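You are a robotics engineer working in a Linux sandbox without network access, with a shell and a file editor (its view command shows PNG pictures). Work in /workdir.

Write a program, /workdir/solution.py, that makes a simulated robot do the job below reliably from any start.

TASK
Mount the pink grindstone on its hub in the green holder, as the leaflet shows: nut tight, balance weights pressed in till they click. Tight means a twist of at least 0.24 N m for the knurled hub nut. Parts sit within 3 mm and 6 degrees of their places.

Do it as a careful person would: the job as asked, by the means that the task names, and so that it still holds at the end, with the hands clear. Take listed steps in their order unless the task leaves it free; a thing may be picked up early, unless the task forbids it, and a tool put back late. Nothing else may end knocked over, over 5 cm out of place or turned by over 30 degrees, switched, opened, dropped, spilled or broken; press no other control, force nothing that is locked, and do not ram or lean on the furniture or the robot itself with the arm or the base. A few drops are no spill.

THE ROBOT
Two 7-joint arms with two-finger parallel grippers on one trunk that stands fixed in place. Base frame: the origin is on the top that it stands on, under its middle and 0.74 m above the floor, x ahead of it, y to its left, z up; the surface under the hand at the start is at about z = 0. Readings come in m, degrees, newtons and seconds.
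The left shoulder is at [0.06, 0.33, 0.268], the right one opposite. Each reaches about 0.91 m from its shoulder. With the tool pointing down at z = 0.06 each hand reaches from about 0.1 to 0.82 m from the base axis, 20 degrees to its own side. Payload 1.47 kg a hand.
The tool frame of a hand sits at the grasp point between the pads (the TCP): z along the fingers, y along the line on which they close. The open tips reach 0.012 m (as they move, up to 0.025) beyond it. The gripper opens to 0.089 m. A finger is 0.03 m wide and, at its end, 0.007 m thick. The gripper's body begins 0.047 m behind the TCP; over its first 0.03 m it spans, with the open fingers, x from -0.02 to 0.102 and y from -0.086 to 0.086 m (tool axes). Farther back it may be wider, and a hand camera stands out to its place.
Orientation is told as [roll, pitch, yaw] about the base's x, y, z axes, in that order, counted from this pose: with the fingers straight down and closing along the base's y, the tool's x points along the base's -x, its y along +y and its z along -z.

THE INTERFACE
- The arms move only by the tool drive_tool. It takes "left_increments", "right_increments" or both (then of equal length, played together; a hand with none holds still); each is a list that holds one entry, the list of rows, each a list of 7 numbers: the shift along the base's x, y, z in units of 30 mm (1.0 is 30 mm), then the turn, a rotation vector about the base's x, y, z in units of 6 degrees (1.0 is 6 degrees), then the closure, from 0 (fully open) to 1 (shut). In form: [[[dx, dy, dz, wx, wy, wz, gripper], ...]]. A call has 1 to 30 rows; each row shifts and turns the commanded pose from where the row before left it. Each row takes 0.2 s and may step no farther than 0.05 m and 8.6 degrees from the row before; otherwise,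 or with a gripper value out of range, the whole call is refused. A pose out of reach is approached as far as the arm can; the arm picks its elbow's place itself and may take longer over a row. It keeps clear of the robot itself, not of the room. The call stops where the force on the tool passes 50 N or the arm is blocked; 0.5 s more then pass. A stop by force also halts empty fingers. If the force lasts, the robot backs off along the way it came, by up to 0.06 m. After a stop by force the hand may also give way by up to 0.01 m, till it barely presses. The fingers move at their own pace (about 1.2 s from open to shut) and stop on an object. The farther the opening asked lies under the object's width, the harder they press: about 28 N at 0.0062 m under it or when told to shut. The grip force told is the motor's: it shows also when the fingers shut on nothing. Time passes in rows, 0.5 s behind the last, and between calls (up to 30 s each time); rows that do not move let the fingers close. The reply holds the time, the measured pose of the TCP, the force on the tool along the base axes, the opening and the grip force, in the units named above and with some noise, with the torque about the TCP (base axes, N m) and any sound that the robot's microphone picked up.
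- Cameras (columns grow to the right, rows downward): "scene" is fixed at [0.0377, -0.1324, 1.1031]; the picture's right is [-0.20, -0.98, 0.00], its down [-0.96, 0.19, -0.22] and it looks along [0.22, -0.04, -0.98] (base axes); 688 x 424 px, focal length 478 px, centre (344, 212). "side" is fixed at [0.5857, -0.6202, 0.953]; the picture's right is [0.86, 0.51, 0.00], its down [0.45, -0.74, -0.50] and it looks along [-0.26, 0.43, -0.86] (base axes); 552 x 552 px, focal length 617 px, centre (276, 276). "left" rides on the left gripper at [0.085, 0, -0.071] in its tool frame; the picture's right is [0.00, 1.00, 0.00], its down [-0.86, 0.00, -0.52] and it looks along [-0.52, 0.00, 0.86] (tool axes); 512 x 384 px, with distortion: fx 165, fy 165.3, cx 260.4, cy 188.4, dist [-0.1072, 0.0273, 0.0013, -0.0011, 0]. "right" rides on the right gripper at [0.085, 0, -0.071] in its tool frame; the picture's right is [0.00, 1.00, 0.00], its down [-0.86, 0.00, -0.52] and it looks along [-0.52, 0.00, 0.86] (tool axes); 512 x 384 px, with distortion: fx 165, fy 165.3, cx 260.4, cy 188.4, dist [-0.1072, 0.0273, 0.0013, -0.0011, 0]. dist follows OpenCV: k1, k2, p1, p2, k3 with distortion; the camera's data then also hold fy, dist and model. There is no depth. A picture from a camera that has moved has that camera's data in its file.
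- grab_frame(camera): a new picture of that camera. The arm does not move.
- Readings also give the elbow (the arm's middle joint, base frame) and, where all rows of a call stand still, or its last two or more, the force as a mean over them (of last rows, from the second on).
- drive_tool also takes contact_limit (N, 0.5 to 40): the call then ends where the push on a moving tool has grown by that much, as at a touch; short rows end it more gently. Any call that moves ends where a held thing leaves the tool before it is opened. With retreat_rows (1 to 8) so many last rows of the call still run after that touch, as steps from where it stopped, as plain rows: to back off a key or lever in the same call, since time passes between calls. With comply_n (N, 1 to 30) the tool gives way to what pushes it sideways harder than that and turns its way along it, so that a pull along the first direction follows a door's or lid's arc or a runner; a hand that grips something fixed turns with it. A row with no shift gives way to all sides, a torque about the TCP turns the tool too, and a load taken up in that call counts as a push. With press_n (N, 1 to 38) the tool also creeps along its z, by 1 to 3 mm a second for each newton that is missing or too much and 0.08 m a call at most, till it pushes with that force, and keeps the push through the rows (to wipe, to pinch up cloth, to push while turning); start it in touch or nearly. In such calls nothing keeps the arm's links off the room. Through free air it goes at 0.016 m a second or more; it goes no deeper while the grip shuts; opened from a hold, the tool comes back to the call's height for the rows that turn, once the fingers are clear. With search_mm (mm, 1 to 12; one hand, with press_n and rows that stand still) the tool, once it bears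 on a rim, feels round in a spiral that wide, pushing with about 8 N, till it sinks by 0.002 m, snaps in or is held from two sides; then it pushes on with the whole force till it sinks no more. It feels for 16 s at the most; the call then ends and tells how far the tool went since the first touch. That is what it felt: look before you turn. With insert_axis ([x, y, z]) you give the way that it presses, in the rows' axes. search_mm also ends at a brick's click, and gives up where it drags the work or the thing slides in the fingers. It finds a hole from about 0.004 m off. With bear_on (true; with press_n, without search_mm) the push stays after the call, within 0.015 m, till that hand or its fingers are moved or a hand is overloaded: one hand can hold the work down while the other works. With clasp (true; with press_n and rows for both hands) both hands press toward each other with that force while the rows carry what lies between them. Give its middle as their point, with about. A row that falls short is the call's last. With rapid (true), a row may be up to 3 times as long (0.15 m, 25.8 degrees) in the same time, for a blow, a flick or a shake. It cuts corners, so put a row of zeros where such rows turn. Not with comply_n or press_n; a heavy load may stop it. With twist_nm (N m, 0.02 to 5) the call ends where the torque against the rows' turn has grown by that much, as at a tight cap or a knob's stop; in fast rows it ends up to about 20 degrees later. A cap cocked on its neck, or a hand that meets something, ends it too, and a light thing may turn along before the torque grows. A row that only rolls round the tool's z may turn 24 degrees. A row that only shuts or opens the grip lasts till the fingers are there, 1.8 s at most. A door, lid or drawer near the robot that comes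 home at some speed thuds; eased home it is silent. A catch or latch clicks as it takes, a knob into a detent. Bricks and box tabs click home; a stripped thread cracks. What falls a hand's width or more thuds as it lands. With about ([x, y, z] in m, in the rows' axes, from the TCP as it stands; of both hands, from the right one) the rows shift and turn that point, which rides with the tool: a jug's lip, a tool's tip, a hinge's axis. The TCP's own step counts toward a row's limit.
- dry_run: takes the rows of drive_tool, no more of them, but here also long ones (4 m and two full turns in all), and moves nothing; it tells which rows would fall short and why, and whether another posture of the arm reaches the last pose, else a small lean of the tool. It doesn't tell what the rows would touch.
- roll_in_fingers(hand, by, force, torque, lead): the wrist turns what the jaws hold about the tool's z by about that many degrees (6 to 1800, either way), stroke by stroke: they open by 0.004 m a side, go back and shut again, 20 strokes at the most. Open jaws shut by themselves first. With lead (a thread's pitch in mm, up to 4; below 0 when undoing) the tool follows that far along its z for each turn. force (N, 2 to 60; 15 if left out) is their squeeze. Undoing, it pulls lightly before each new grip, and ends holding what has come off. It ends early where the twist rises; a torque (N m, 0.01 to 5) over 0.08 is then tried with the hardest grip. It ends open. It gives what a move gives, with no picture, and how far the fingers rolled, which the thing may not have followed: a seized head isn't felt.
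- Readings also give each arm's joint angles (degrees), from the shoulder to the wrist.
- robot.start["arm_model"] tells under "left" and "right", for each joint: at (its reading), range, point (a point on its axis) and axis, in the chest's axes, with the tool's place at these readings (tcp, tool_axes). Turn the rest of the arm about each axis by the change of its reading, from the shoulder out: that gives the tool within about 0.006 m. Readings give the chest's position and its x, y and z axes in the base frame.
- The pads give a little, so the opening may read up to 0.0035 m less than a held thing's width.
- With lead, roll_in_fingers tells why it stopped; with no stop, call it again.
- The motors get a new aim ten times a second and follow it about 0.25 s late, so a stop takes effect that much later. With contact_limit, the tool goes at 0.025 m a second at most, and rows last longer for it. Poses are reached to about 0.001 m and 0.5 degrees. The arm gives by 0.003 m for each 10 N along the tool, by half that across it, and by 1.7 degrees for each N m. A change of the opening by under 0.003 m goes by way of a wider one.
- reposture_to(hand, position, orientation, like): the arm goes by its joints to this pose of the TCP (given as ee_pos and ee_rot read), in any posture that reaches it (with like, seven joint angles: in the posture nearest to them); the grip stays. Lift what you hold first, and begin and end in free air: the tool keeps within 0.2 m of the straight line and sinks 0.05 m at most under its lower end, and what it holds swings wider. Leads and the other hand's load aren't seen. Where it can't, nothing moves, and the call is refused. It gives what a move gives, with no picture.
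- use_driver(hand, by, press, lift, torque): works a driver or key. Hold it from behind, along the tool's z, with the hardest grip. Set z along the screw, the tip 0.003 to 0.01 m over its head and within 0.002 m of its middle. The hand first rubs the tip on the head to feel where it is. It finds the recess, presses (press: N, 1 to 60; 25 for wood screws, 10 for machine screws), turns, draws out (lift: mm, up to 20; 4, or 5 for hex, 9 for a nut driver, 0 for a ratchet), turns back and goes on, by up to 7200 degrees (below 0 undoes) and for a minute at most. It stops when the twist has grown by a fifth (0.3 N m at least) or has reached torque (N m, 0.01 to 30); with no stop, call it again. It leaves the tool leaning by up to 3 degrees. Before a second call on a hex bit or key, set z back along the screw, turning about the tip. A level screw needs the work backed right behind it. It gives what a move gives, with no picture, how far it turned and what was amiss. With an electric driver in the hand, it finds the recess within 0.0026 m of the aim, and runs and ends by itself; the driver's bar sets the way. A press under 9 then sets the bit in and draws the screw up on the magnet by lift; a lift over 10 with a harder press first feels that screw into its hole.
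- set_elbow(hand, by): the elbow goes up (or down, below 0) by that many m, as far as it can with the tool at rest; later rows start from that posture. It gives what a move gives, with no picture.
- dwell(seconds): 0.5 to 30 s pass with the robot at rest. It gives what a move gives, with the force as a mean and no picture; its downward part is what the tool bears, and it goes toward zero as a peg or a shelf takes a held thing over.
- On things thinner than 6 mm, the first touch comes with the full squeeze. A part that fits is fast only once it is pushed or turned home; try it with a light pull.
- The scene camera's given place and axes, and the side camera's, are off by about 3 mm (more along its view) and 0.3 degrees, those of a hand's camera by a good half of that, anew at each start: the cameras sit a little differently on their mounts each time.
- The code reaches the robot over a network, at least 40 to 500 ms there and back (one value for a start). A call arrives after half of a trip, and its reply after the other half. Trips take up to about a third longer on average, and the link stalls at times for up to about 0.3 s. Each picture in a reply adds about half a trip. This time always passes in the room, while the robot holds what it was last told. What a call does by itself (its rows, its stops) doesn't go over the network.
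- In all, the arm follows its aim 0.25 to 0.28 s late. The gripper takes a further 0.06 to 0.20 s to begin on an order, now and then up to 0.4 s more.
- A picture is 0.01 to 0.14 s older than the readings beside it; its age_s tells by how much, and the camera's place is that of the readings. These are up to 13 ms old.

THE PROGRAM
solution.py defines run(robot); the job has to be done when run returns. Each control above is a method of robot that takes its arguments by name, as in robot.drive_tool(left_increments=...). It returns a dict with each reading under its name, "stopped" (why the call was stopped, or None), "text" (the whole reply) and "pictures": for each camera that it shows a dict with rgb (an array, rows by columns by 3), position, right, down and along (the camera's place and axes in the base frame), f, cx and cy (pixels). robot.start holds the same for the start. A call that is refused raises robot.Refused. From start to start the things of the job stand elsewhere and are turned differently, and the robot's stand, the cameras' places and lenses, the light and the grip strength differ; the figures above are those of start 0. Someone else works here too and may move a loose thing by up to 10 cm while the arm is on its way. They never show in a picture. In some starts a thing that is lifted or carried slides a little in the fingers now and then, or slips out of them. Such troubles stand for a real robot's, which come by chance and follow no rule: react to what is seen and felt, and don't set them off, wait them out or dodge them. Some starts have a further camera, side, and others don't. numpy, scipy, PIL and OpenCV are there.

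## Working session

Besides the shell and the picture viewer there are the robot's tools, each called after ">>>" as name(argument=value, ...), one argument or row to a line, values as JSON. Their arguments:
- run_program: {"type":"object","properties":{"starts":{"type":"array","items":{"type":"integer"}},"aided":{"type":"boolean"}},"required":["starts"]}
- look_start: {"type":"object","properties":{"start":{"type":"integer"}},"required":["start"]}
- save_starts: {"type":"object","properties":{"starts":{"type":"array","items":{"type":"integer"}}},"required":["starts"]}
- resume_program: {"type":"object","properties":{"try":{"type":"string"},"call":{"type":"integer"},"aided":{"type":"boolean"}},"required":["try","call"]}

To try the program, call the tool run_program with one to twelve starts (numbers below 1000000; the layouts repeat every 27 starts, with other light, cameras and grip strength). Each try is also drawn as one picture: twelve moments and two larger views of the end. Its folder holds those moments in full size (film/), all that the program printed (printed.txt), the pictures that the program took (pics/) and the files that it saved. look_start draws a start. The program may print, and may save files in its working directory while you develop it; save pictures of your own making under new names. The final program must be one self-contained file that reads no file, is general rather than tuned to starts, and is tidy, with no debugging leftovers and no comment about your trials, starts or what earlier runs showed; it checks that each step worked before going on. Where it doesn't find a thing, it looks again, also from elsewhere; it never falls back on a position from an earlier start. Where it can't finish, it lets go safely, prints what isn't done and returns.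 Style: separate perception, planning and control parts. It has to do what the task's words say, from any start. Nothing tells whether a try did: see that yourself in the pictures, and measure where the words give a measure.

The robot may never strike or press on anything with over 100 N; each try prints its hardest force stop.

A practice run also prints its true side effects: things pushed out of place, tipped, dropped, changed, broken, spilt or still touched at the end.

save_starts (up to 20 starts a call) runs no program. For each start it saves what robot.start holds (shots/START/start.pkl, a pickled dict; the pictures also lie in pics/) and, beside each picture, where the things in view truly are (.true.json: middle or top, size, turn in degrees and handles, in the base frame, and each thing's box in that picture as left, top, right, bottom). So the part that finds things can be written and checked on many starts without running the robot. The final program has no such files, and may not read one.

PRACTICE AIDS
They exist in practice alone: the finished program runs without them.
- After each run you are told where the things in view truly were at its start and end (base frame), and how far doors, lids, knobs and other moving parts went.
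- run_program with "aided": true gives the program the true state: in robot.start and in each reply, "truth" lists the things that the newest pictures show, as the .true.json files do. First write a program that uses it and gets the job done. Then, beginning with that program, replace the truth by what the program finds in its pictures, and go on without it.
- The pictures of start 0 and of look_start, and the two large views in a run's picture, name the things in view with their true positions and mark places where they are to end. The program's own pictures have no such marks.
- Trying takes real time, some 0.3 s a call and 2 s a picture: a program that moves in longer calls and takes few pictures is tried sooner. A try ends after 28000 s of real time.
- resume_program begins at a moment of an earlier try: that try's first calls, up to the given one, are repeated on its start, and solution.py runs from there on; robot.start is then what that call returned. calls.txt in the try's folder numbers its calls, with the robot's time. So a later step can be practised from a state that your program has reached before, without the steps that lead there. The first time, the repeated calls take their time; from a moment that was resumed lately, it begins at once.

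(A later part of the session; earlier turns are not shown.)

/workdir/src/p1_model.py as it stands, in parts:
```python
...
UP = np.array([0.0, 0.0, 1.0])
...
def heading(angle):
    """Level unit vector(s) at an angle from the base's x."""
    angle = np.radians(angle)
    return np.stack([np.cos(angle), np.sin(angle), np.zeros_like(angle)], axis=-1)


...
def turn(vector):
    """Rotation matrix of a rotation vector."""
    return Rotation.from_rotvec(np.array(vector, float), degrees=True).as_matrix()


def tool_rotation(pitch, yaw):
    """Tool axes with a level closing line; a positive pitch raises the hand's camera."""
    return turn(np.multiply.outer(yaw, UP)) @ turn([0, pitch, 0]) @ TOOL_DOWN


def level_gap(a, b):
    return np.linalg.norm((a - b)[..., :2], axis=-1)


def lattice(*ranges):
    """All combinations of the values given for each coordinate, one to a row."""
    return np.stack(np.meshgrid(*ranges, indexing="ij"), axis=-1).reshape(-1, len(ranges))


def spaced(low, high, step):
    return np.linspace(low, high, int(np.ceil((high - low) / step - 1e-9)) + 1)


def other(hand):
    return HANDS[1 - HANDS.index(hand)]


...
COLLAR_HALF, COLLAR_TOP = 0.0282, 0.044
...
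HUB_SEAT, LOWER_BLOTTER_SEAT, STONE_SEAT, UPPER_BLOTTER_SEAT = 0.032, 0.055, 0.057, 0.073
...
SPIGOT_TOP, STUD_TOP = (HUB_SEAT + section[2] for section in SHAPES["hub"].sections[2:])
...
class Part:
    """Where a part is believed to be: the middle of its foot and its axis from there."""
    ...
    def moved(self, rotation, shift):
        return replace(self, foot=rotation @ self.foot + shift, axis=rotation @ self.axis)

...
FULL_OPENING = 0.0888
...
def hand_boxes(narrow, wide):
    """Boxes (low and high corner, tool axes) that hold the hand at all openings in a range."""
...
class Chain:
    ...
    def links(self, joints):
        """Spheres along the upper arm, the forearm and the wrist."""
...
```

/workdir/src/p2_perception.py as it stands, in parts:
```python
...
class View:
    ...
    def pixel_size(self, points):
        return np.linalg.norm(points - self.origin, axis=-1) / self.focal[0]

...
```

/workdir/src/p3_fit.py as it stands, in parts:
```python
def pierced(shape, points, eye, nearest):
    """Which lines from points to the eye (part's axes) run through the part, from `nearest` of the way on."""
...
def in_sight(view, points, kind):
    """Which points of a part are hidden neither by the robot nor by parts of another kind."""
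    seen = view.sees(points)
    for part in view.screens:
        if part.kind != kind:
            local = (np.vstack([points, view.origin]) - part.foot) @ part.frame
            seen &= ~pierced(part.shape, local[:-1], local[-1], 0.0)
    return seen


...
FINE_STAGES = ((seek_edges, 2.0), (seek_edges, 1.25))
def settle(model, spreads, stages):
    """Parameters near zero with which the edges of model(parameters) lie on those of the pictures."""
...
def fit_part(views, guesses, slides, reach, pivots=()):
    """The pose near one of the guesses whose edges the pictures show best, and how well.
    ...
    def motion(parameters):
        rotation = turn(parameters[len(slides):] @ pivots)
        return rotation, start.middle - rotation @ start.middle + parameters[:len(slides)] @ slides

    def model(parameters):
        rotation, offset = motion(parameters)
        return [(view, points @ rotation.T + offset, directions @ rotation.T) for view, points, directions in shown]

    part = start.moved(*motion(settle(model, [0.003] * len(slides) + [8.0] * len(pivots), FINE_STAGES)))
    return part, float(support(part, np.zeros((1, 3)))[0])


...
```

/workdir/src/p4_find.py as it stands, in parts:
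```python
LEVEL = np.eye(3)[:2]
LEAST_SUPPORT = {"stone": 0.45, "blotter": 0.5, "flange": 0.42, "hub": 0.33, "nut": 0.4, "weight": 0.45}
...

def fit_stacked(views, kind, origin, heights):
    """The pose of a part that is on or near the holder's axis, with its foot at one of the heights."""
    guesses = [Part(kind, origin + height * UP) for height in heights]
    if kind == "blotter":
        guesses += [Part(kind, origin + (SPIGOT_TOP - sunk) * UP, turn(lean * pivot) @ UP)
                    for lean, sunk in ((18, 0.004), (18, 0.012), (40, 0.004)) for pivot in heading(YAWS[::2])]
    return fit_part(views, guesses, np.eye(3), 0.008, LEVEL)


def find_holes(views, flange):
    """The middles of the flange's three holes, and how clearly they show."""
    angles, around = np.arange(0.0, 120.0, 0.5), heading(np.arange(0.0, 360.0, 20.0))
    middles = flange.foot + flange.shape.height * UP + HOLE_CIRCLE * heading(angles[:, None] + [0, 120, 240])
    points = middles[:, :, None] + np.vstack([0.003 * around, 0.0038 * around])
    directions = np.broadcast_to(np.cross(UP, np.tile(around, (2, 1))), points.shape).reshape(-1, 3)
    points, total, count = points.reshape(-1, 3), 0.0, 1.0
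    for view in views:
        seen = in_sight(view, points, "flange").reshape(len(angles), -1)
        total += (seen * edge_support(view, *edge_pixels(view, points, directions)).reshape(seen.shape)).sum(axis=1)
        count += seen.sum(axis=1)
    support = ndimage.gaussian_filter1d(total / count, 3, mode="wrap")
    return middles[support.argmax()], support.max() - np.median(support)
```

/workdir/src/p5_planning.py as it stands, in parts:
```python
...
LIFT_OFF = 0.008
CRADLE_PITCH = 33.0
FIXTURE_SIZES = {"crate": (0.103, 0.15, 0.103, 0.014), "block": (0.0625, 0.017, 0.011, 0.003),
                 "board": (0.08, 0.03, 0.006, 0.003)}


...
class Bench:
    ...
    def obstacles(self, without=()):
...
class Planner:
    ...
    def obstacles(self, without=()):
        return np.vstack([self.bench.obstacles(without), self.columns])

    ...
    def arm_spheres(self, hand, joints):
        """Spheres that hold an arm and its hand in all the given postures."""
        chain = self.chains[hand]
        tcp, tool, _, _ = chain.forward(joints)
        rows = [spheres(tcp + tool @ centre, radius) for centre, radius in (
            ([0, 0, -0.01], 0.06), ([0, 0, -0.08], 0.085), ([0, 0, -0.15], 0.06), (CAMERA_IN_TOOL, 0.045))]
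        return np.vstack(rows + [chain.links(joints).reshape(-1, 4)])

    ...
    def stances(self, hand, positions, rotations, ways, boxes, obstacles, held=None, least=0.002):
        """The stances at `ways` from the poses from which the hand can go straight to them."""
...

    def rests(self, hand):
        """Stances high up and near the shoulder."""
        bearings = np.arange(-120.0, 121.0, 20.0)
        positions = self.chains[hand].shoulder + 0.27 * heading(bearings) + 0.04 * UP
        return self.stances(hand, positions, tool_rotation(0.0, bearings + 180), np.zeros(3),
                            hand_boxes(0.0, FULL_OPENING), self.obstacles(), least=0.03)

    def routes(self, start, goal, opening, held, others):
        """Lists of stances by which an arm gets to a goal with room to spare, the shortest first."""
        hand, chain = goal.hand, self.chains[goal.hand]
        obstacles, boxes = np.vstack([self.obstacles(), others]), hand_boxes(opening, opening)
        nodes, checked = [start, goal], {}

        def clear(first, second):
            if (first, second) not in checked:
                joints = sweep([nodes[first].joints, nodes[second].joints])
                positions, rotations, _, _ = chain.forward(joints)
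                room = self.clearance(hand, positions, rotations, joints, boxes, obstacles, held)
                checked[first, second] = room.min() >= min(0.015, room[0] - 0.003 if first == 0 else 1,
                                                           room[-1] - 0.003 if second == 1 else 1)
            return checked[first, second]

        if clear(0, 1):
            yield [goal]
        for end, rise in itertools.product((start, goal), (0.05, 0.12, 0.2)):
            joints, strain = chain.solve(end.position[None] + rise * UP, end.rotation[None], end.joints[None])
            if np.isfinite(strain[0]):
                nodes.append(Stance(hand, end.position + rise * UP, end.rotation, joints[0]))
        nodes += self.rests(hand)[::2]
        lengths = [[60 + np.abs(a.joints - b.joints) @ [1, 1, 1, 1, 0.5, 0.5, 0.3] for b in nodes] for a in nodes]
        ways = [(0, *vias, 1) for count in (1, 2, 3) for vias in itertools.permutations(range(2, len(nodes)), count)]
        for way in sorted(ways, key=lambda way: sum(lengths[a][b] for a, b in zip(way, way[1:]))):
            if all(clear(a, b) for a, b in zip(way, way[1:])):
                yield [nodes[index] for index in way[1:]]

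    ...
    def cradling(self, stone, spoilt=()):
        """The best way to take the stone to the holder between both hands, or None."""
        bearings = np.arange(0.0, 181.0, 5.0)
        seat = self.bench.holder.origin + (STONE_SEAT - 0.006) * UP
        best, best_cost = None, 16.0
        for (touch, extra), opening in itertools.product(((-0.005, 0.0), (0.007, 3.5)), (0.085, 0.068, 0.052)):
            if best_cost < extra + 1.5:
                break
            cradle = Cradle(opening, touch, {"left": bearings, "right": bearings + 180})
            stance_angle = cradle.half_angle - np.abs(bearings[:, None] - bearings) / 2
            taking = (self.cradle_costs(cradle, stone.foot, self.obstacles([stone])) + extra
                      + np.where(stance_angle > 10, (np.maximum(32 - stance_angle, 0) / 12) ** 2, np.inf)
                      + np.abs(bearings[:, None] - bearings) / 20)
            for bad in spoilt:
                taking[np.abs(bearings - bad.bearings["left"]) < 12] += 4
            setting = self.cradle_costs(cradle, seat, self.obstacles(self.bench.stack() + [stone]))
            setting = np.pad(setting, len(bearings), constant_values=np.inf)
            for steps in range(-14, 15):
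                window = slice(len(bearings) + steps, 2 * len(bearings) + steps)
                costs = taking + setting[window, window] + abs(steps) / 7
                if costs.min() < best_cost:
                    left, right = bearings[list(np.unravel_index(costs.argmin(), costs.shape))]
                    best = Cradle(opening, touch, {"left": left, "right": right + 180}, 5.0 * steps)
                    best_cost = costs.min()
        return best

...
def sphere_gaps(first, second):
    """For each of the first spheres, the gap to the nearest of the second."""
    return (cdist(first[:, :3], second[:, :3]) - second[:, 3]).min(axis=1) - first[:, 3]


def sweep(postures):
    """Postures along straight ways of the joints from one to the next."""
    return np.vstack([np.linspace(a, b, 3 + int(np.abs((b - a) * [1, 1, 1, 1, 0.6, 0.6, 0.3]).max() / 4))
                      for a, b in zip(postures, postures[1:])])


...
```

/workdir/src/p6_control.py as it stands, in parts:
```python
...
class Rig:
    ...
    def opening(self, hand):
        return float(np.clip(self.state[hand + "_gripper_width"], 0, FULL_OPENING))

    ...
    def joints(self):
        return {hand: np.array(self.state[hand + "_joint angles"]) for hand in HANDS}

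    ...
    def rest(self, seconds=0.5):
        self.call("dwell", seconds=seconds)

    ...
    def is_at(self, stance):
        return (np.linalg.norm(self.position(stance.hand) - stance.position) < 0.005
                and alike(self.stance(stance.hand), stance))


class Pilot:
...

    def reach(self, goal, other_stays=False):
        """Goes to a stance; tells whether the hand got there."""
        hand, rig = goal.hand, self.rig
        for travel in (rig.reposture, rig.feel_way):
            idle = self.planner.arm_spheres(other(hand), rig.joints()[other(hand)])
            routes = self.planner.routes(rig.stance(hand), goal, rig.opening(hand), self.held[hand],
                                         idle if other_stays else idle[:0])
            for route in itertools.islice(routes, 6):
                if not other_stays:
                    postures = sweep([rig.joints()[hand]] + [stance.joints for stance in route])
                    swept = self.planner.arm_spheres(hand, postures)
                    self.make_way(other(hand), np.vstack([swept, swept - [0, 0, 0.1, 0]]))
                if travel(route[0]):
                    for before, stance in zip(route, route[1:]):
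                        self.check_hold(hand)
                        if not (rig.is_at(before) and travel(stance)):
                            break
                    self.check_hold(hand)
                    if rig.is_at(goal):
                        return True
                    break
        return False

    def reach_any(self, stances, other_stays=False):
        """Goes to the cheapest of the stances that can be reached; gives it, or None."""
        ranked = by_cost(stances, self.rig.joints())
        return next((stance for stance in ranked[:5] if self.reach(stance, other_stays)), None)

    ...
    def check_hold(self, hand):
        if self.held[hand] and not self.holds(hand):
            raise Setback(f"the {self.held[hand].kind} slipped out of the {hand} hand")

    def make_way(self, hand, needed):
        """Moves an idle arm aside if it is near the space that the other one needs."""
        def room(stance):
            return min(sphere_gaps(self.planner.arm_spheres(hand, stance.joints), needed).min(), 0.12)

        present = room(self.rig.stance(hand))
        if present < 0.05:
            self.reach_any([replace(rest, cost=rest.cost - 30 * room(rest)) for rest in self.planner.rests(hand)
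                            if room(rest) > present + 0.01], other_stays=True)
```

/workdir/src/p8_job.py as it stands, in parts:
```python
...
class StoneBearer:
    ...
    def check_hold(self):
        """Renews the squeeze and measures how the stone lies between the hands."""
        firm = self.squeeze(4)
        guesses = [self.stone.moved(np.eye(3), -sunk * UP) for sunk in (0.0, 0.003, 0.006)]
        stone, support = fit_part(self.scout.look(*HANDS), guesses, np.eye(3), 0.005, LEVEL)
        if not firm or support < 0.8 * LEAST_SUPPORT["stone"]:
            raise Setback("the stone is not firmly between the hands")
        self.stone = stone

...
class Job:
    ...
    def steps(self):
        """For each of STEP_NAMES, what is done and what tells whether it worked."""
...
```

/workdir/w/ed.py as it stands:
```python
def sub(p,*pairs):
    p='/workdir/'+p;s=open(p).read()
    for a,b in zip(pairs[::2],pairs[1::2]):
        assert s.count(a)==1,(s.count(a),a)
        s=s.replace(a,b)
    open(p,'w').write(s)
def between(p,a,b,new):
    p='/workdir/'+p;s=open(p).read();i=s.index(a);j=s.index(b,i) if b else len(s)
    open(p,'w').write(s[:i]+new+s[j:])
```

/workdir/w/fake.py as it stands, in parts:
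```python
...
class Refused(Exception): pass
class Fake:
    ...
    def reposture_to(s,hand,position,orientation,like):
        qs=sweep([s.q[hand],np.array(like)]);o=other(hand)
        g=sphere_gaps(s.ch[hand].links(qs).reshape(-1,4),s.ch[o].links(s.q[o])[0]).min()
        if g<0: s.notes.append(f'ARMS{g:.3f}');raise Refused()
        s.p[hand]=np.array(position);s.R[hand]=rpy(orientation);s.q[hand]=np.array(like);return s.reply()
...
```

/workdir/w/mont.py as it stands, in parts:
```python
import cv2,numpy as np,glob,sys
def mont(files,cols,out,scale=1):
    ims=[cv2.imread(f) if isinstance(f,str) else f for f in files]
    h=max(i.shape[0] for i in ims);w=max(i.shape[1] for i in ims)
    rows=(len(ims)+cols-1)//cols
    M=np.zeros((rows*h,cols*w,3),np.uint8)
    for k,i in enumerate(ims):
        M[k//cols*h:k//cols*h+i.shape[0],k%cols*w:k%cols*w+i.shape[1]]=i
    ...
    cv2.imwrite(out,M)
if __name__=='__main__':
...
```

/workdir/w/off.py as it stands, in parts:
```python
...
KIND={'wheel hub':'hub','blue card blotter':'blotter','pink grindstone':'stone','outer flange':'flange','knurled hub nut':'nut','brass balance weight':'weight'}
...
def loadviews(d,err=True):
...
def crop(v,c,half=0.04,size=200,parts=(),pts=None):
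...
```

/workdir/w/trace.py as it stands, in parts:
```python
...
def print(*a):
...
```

View /workdir/w/a.png

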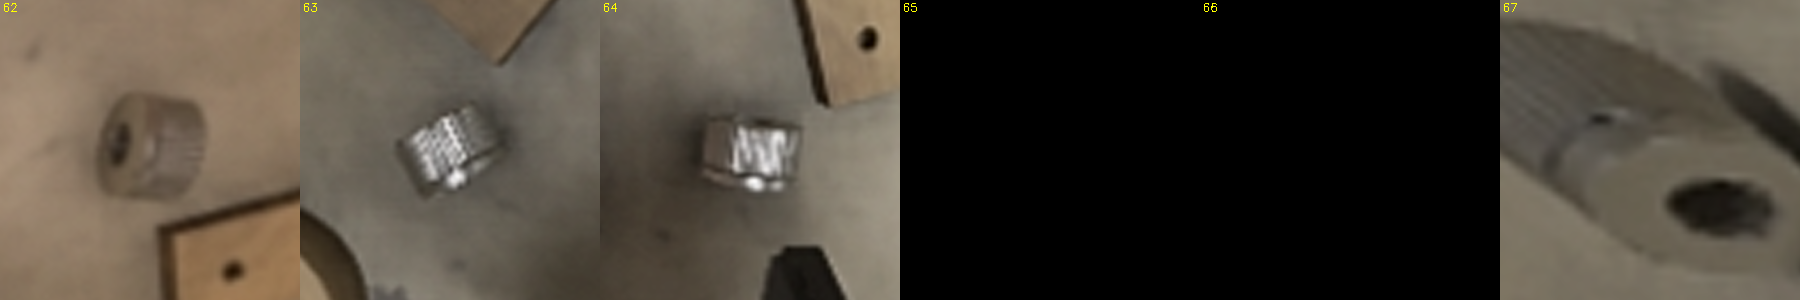

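```bash
cd /workdir/w; cat > e.py <<'E'
from ed import *
sub('src/p3_fit.py',
'''    """Which points of a part are hidden neither by the robot nor by parts of another kind."""''',
'''    """Which points of a part are hidden neither by the robot nor, well before them, by parts of another kind."""''',
'seen &= ~pierced(part.shape, local[:-1], local[-1], 0.0)','seen &= ~pierced(part.shape, local[:-1], local[-1], 0.06)',
'''    part = start.moved(*motion(settle(model, [0.003] * len(slides) + [8.0] * len(pivots), FINE_STAGES)))''',
'''    stages = ((seek_edges, 8.0), (seek_edges, 4.0)) * (start.kind == "stone") + FINE_STAGES
    part = start.moved(*motion(settle(model, [0.003] * len(slides) + [8.0] * len(pivots), stages)))''')
between('src/p4_find.py','def fit_stacked','def find_holes','''def leaning(part, step, most):
    """The part turned about its middle in all directions, by whole steps."""
    vectors = lattice(*[spaced(-most, most, step)] * 2) @ LEVEL
    return [part.moved(rotation, part.middle - rotation @ part.middle)
            for rotation in turn(vectors[level_gap(vectors, 0) < most + 1])]


def fit_stacked(views, kind, origin, heights):
    """The pose of a part on or near the holder's axis: upright at one of the heights, or caught at a slant."""
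    fits = [fit_part(views, [Part(kind, origin + height * UP) for height in heights], np.eye(3), 0.008, LEVEL)]
    if fits[0][1] < LEAST_SUPPORT[kind] + 0.2:
        caught = {"hub": COLLAR_TOP, "nut": STUD_TOP}.get(kind, SPIGOT_TOP) - 0.003
        slanted = [pose for height in (caught, caught - 0.008)
                   for pose in leaning(Part(kind, origin + height * UP), 10, 40 if kind == "blotter" else 30)]
        fits.append(fit_part(views, slanted, np.eye(3), 0.008, LEVEL))
    return max(fits, key=lambda fit: fit[1])


''')
sub('src/p8_job.py','''        guesses = [self.stone.moved(np.eye(3), -sunk * UP) for sunk in (0.0, 0.003, 0.006)]''',
'''        guesses = [pose for sunk in (0.0, 0.004) for pose in leaning(self.stone.moved(np.eye(3), -sunk * UP), 5, 10)]''')
E
python3 e.py; cat > t.py <<'E'
from off import *
def tr(v,p):
    t=min([t for t in v.truth if KIND.get(t['name'])==p.kind],key=lambda t:np.linalg.norm(t['centre']-p.middle)); return ((p.middle-t['centre'])*1000).round(1),round(p.lean,1),t['tilt']
V,E=loadviews('/workdir/runs/018_start24');o=E['holder'][0]
for i,f in ((42,[.280,-.265,.123]),(44,[*o[:2],.123]),(46,[*o[:2],.107])):
    t0=time.time()
    g=[pose for sunk in (0.0, 0.004) for pose in leaning(Part('stone',np.array(f)-sunk*UP), 5, 10)]
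    p,s=fit_part(V[i:i+2],g,np.eye(3),0.005,LEVEL);print(i,round(s,2),*tr(V[i],p),round(time.time()-t0,1))
for i,k,seat in ((48,'stone',STONE_SEAT),(20,'hub',HUB_SEAT),(32,'blotter',.055)):
    t0=time.time()
    p,s=fit_stacked(V[i:i+2],k,o,spaced(seat,seat+.027,.003));print(i,round(s,2),*tr(V[i],p),round(time.time()-t0,1))
ims=[]
for d in sorted(glob.glob('/workdir/runs/018*'))[:7]:
    V,E=loadviews(d)
    for v in V:
        if 'start_nut' in v.tag and ('grasp' in v.tag or 'check_grip' in v.tag):
            t=[t for t in v.truth if 'nut' in t['name']]
            if t and v.pixel_size(np.array(t[0]['centre']))<0.001: ims.append(crop(v,np.array(t[0]['centre']),0.025,250))
cv2.imwrite('a.png',np.vstack([np.hstack(ims[:6]),np.hstack(ims[6:12])]))
E
OMP_NUM_THREADS=1 python3 t.py
```

```text
42 0.7 [ 0.6 -0.  -0.2] 1.0 1 0.4
44 0.7 [-0.4  0.5  0. ] 7.0 7 0.4
46 0.66 [-0.2  0.3 -0.8] 7.4 8 0.4
48 0.64 [-0.2  0.4 -0.9] 23.0 23 1.2
20 0.57 [-0.5 -0.6 -2.4] 11.1 13 1.4
32 0.79 [-0.2 -0.6 -0.1] 33.7 33 1.6
```

View /workdir/w/a.png

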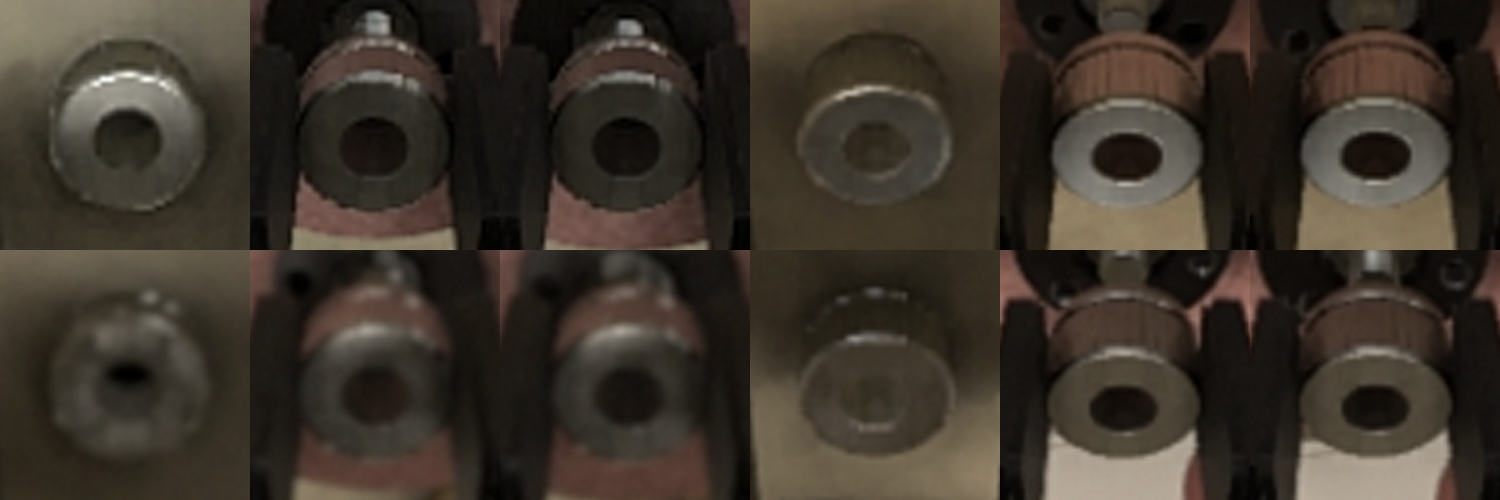

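```bash
cd /workdir; for f in $(grep -l "slipped out" runs/*/log.txt); do echo "== $f"; grep -v -E "dwell|view" $f | grep -B4 -A14 "slipped out" | grep -E "slipped|STOP|note|heard|w 0.0[0-9]* 2[0-9]|>" | grep -v -E "release|search_near" | sed -E "s/([0-9]\.[0-9]{3})[0-9]+/\1/g; s/'//g; s/, /,/g; s/ +/ /g" | cut -c1-200; done
```

```text
== runs/015_start8/log.txt
 545.4 drive l [ 182.4 -182.3 40.2] [-0.2,14.7,105.3] F [-0.2,-0.3,-1.2] Mz 0.02 w 0.029 21.6 
 547.5 drive l [ 173.6 -153. 149.5] [-0.3,15.5,104.8] F [0.7,0.3,0.5] Mz 0.01 w 0.000 17.4 STOP stopped in row 9 (left hand): the held thing left the tool; 
## the nut slipped out of the left hand; looking for it
>> note [[nut [ 180.1 -173.1 0. ] ax [0. 0.]; weight [ 177.8 -116.8 0. ] ax [0. 0.]]]
>> grasp [nut [ 180.1 -173.2 0. ] ax [0. 0.]; left [ 171. -139. 156.] yaw 105 pitch 15 c0.4; nut [-6.5 0. 32.3] ax [14.8 0. ]]
== runs/017_start8/log.txt
 277.0 drive r [169. 37.8 23.3] [0.3,0.2,-165.4] F [-0.4,-0.3,0.7] Mz -0.02 w 0.057 21.8 
 278.5 drive r [169.2 38.2 32. ] [0.3,0.2,-165.4] F [-0.3,-0.2,-2.4] Mz -0.02 w 0.057 21.3 
 280.5 drive r [168.2 38. 133.3] [-0.3,0.3,-164.9] F [0.6,0.0,-0.2] Mz -0.02 w 0.0 18.3 STOP stopped in row 7 (right hand): the held thing left the tool; the commanded pose is now the measured one
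## Setback: the flange slipped out of the right hand.
>> note [[flange [169. 34. -0.] ax [0. 0.]; weight [ 177.8 -116.5 0. ] ax [0. 0.]]]
>> grasp [flange [169. 34. -0.] ax [0. 0.]; right [169. 34. 147.] yaw -165 pitch 0 c0.1; flange [-0. 0. 23.7] ax [0. 0.]]
== runs/018_start22/log.txt
 353.5 drive r [ 311.9 -292. 33. ] [-0.1,-15.0,105.0] F [-0.2,0.1,-0.3] Mz -0.03 w 0.029 28.5 
 355.1 drive r [ 311.5 -291.1 41.7] [-0.1,-15.0,105.0] F [-0.1,-0.6,-1.5] Mz -0.03 w 0.029 28.1 
 357.6 drive r [ 322. -325.5 155.4] [-0.1,-15.0,105.0] F [0.5,0.2,0.1] Mz -0.01 w 0.0 22.9 STOP stopped in row 8 (right hand): the held thing left the tool; the commanded pose is now the measured one
## Setback: the nut slipped out of the right hand.
>> note [[weight [ 142.7 -413.4 0. ] ax [0. 0.]]]
>> search_bench []
== runs/018_start4/log.txt
 88.5 drive l [249.1 367.6 57.5] [0.0,-15.0,-164.8] F [-1.4,1.0,-0.2] Mz 0.01 w 0.024 25.3 
 90.4 drive l [248.9 367.7 65.3] [0.0,-15.0,-164.8] F [-0.7,-0.5,-3.4] Mz 0.01 w 0.024 25.8 
 92.8 drive l [278.8 374.9 170.4] [0.0,-14.7,-164.8] F [0.0,0.2,0.3] Mz 0.04 w 0.0 18.7 STOP stopped in row 8 (left hand): the held thing left the tool; the commanded pose is now the measured one
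## Setback: the hub slipped out of the left hand.
>> note [[blotter [408. 317.7 20. ] ax [0. 0.]; blotter [412.1 222.1 20. ] ax [0. 0.]; hub [249.4 367.9 0. ] ax [0. 0.]]]
>> grasp [hub [249.4 367.9 0. ] ax [0. 0.]; left [283. 377. 180.] yaw -165 pitch -15 c0.5; hub [12.7 0. 55.7] ax [-14.8 0. ]]
```

```bash
cd /workdir/w; cat > e.py <<'E'
from ed import *
between('src/p5_planning.py','    def rests(self, hand):','    def routes','''    def rests(self, hand):
        """Stances high up round the shoulder, with the arm drawn in more or less."""
        radii, bearings = lattice([0.27, 0.19], np.arange(-120.0, 121.0, 20.0)).T
        positions = self.chains[hand].shoulder + radii[:, None] * heading(bearings) + np.outer(0.31 - radii, UP)
        return self.stances(hand, positions, tool_rotation(0.0, bearings + 180), np.zeros(3),
                            hand_boxes(0.0, FULL_OPENING), self.obstacles(), least=0.03)

''')
sub('src/p5_planning.py','nodes += self.rests(hand)[::2]','nodes += self.rests(hand)[::3]',
'((-0.005, 0.0), (0.007, 3.5)), (0.085, 0.068, 0.052)):','CRADLE_TOUCHES, (0.085, 0.068, 0.052)):',
'CRADLE_PITCH = 33.0\n','CRADLE_PITCH = 33.0\n# How high the fingertips may meet the stone (see Cradle), each with a cost.\nCRADLE_TOUCHES = ((-0.009, 0.0), (-0.005, 1.0), (0.007, 4.5))\n',
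'best, best_cost = None, 16.0','best, best_cost = None, 17.0')
between('src/p6_control.py','    def reach(self, goal','    def reach_any','''    def reach(self, goal, other_stays=False):
        """Goes to a stance; tells whether the hand got there."""
        hand, rig = goal.hand, self.rig
        for travel in (rig.reposture, rig.feel_way):
            idle = self.planner.arm_spheres(other(hand), rig.joints()[other(hand)])
            routes = self.planner.routes(rig.stance(hand), goal, rig.opening(hand), self.held[hand],
                                         idle if other_stays else idle[:0])
            for route in itertools.islice(routes, 6):
                swept = self.planner.arm_spheres(hand, sweep([stance.joints for stance in [rig.stance(hand)] + route]))
                if (other_stays or self.make_way(other(hand), swept)) and travel(route[0]):
                    for before, stance in zip(route, route[1:]):
                        self.check_hold(hand)
                        if not (rig.is_at(before) and travel(stance)):
                            break
                    self.check_hold(hand)
                    if rig.is_at(goal):
                        return True
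                    break
        return False

''')
between('src/p6_control.py','    def make_way',None,'''    def make_way(self, hand, needed):
        """Moves an idle arm aside if it is near the space that the other one needs; tells whether that is free."""
        def room(stance):
            return min(sphere_gaps(self.planner.arm_spheres(hand, stance.joints), needed).min(), 0.12)

        needed = np.vstack([needed, needed - [0, 0, 0.1, 0]])
        present = room(self.rig.stance(hand))
        if present < 0.05:
            self.reach_any([replace(rest, cost=rest.cost - 30 * room(rest)) for rest in self.planner.rests(hand)
                            if room(rest) > max(present + 0.01, -0.02)], other_stays=True)
        return room(self.rig.stance(hand)) > -0.025
''')
sub('w/fake.py',"g=sphere_gaps(s.ch[hand].links(qs).reshape(-1,4),s.ch[o].links(s.q[o])[0]).min()\n        if g<0: s.notes.append(f'ARMS{g:.3f}');raise Refused()",
"P=Planner(s.ch,None);g=sphere_gaps(P.arm_spheres(hand,qs),P.arm_spheres(o,s.q[o])).min()\n        if g<0.01: s.notes.append(f'ARMS{g:.3f}')")
E
python3 e.py; time OMP_NUM_THREADS=1 python3 fake.py 0
```

```text
0 0 275 15s hu:l0c0 bl:l0c1 we:r-28c4 st:-9 bl:r0c1 fl:l0c0 nu:r0c0 we:l0c0 we:l15c1 we:r-28c2
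1 0 256 17s hu:l-15c1 bl:r0c1 st:-9 IK:mount_stone/put_on/bear/carry IK:put_on/put_down/part_hands/move_both IK:put_on/put_down/raise_hands/move_both ARMS0.006 bl:r15c2 fl:r-15c0 nu:l15c0 we:r0c0 we:l0c0 we:l0c1
2 0 257 11s hu:l0c0 bl:r0c1 st:-9 IK:mount_stone/put_on/bear/carry IK:put_on/put_down/part_hands/move_both bl:r0c1 fl:r15c0 nu:l0c0 we:l0c0 we:l0c0 we:l0c0
3 0 255 13s hu:l-15c1 bl:r0c1 st:7 IK:mount_stone/put_on/bear/carry IK:put_on/put_down/part_hands/move_both IK:put_on/put_down/raise_hands/move_both bl:l0c1 fl:l0c0 nu:l15c0 we:l0c0 we:r0c0 we:l0c0
4 0 257 11s hu:l-15c0 bl:r0c1 st:-9 IK:mount_stone/put_on/bear/carry IK:mount_stone/put_on/bear/carry IK:put_on/put_down/part_hands/move_both IK:put_on/put_down/raise_hands/move_both bl:l0c1 fl:r0c0 nu:r0c0 we:r0c0 we:r-15c1 we:r-28c2
5 0 255 10s hu:l0c0 bl:r0c1 st:-9 ARMS-0.004 IK:mount_stone/put_on/bear/carry IK:put_on/put_down/part_hands/move_both bl:r0c1 fl:l-15c0 nu:l0c0 we:l0c0 we:l0c0 we:l0c0
6 0 259 10s hu:l0c0 bl:r0c1 st:-9 bl:r0c1 fl:r0c0 nu:l15c0 we:l0c0 we:r0c0 we:l-15c1
7 0 257 11s hu:l0c0 bl:r0c1 st:-9 bl:l0c1 fl:r0c0 nu:l15c0 we:l0c0 we:l0c0 we:l0c0
8 0 259 11s hu:l0c0 bl:r0c1 st:-9 IK:mount_stone/put_on/bear/carry IK:put_on/put_down/part_hands/move_both bl:r0c1 fl:r0c0 nu:l15c0 we:l0c0 we:r0c0 we:l0c0
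9 0 256 15s hu:l0c0 bl:r0c1 st:-9 IK:mount_stone/put_on/bear/carry IK:put_on/put_down/part_hands/move_both bl:r0c1 fl:l0c0 nu:r0c0 we:l0c0 we:l0c0 we:l15c1
10 0 257 9s hu:r15c0 bl:r0c1 st:-9 IK:mount_stone/put_on/bear/carry IK:put_on/put_down/part_hands/move_both bl:r0c1 fl:r0c0 nu:l0c0 we:l0c0 we:l0c0 we:l15c2
11 0 257 8s hu:r0c0 bl:l0c1 st:-9 IK:mount_stone/put_on/bear/carry IK:put_on/put_down/part_hands/move_both ARMS0.009 bl:r0c1 fl:l0c1 nu:r0c0 we:l0c0 we:r0c0 we:r0c0
12 0 257 14s hu:r-30c2 bl:l0c1 st:-9 ARMS-0.016 IK:take/take/bear/carry IK:mount_stone/put_on/bear/carry IK:mount_stone/put_on/bear/carry IK:mount_stone/put_on/bear/carry IK:put_on/put_down/part_hands/move_both IK:put_on/put_down/raise_hands/move_both bl:l0c1 fl:l0c0 nu:l15c0 we:r0c0 we:l0c0 we:l0c0
13 0 260 16s hu:l-15c0 bl:r0c1 st:-9 IK:mount_stone/put_on/bear/carry IK:put_on/put_down/part_hands/move_both bl:l0c1 fl:r0c0 nu:l0c0 we:r0c0 we:l15c3 we:l28c4
15 0 275 14s hu:l0c0 bl:r0c1 we:l0c1 st:-9 IK:mount_stone/put_on/bear/carry IK:put_on/put_down/part_hands/move_both bl:r0c1 fl:l0c0 nu:l15c1 we:l0c0 we:l0c0 we:l0c0
16 0 279 15s hu:r15c0 bl:r0c1 weL:l15c1 st:-9 IK:mount_stone/put_on/bear/carry IK:put_on/put_down/part_hands/move_both ARMS0.006 bl:r0c1 fl:l0c0 nu:r30c3 weL:l45c1 we:r0c0 we:r-15c1
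17 0 258 16s hu:l0c0 bl:r0c1 st:-9 IK:mount_stone/put_on/bear/carry IK:put_on/put_down/part_hands/move_both bl:r0c1 fl:l-15c0 nu:l0c2 we:l0c0 we:r0c0 we:r-15c1
18 0 256 10s hu:r0c0 bl:l0c1 st:-9 IK:mount_stone/put_on/bear/carry IK:put_on/put_down/part_hands/move_both bl:l0c1 fl:r-30c2 nu:l0c0 we:r0c0 we:r0c0 we:r-15c1
19 0 278 14s hu:l0c0 bl:r0c1 fl:l15c1 st:-9 ARMS0.006 IK:mount_stone/put_on/bear/carry IK:mount_stone/put_on/bear/carry IK:put_on/put_down/part_hands/move_both IK:put_on/put_down/raise_hands/move_both bl:r15c2 fl:l15c0 nu:r0c0 we:r0c0 we:l0c0 we:r-15c1
20 0 261 20s hu:l15c1 bl:r0c1 st:-9 IK:mount_stone/put_on/bear/carry IK:put_on/put_down/part_hands/move_both bl:r-15c2 xtak xtak fl:l-30c3 nu:l15c2 we:r0c0 we:r0c0 we:r-15c1
21 0 257 15s hu:l0c0 bl:r0c1 st:-9 bl:l0c1 fl:r-15c0 nu:r0c0 we:l0c0 we:l0c1 we:l-28c2
22 0 254 11s hu:r15c0 bl:l0c1 st:-9 ARMS0.008 ARMS0.003 bl:r0c1 fl:l0c0 nu:l0c1 we:l0c0 we:l0c0 we:l0c0
23 0 259 10s hu:l0c0 bl:r0c1 st:-9 ARMS-0.008 IK:mount_stone/put_on/bear/carry IK:put_on/put_down/part_hands/move_both bl:r0c1 fl:l0c0 nu:r0c0 we:r0c0 we:l0c0 we:r-15c1
24 0 255 11s hu:l0c0 bl:r0c1 st:-9 IK:mount_stone/put_on/bear/carry IK:put_on/put_down/part_hands/move_both bl:r0c1 fl:r-15c1 nu:l0c0 we:r0c0 we:r0c0 we:r-15c1
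26 0 254 10s hu:l-15c1 bl:r0c1 st:-9 ARMS0.006 bl:r0c1 fl:r-15c1 nu:r0c0 weL:r55c1 we:r0c0 we:l0c0
real	2m40.971s
user	5m15.739s
sys	0m0.488s
```

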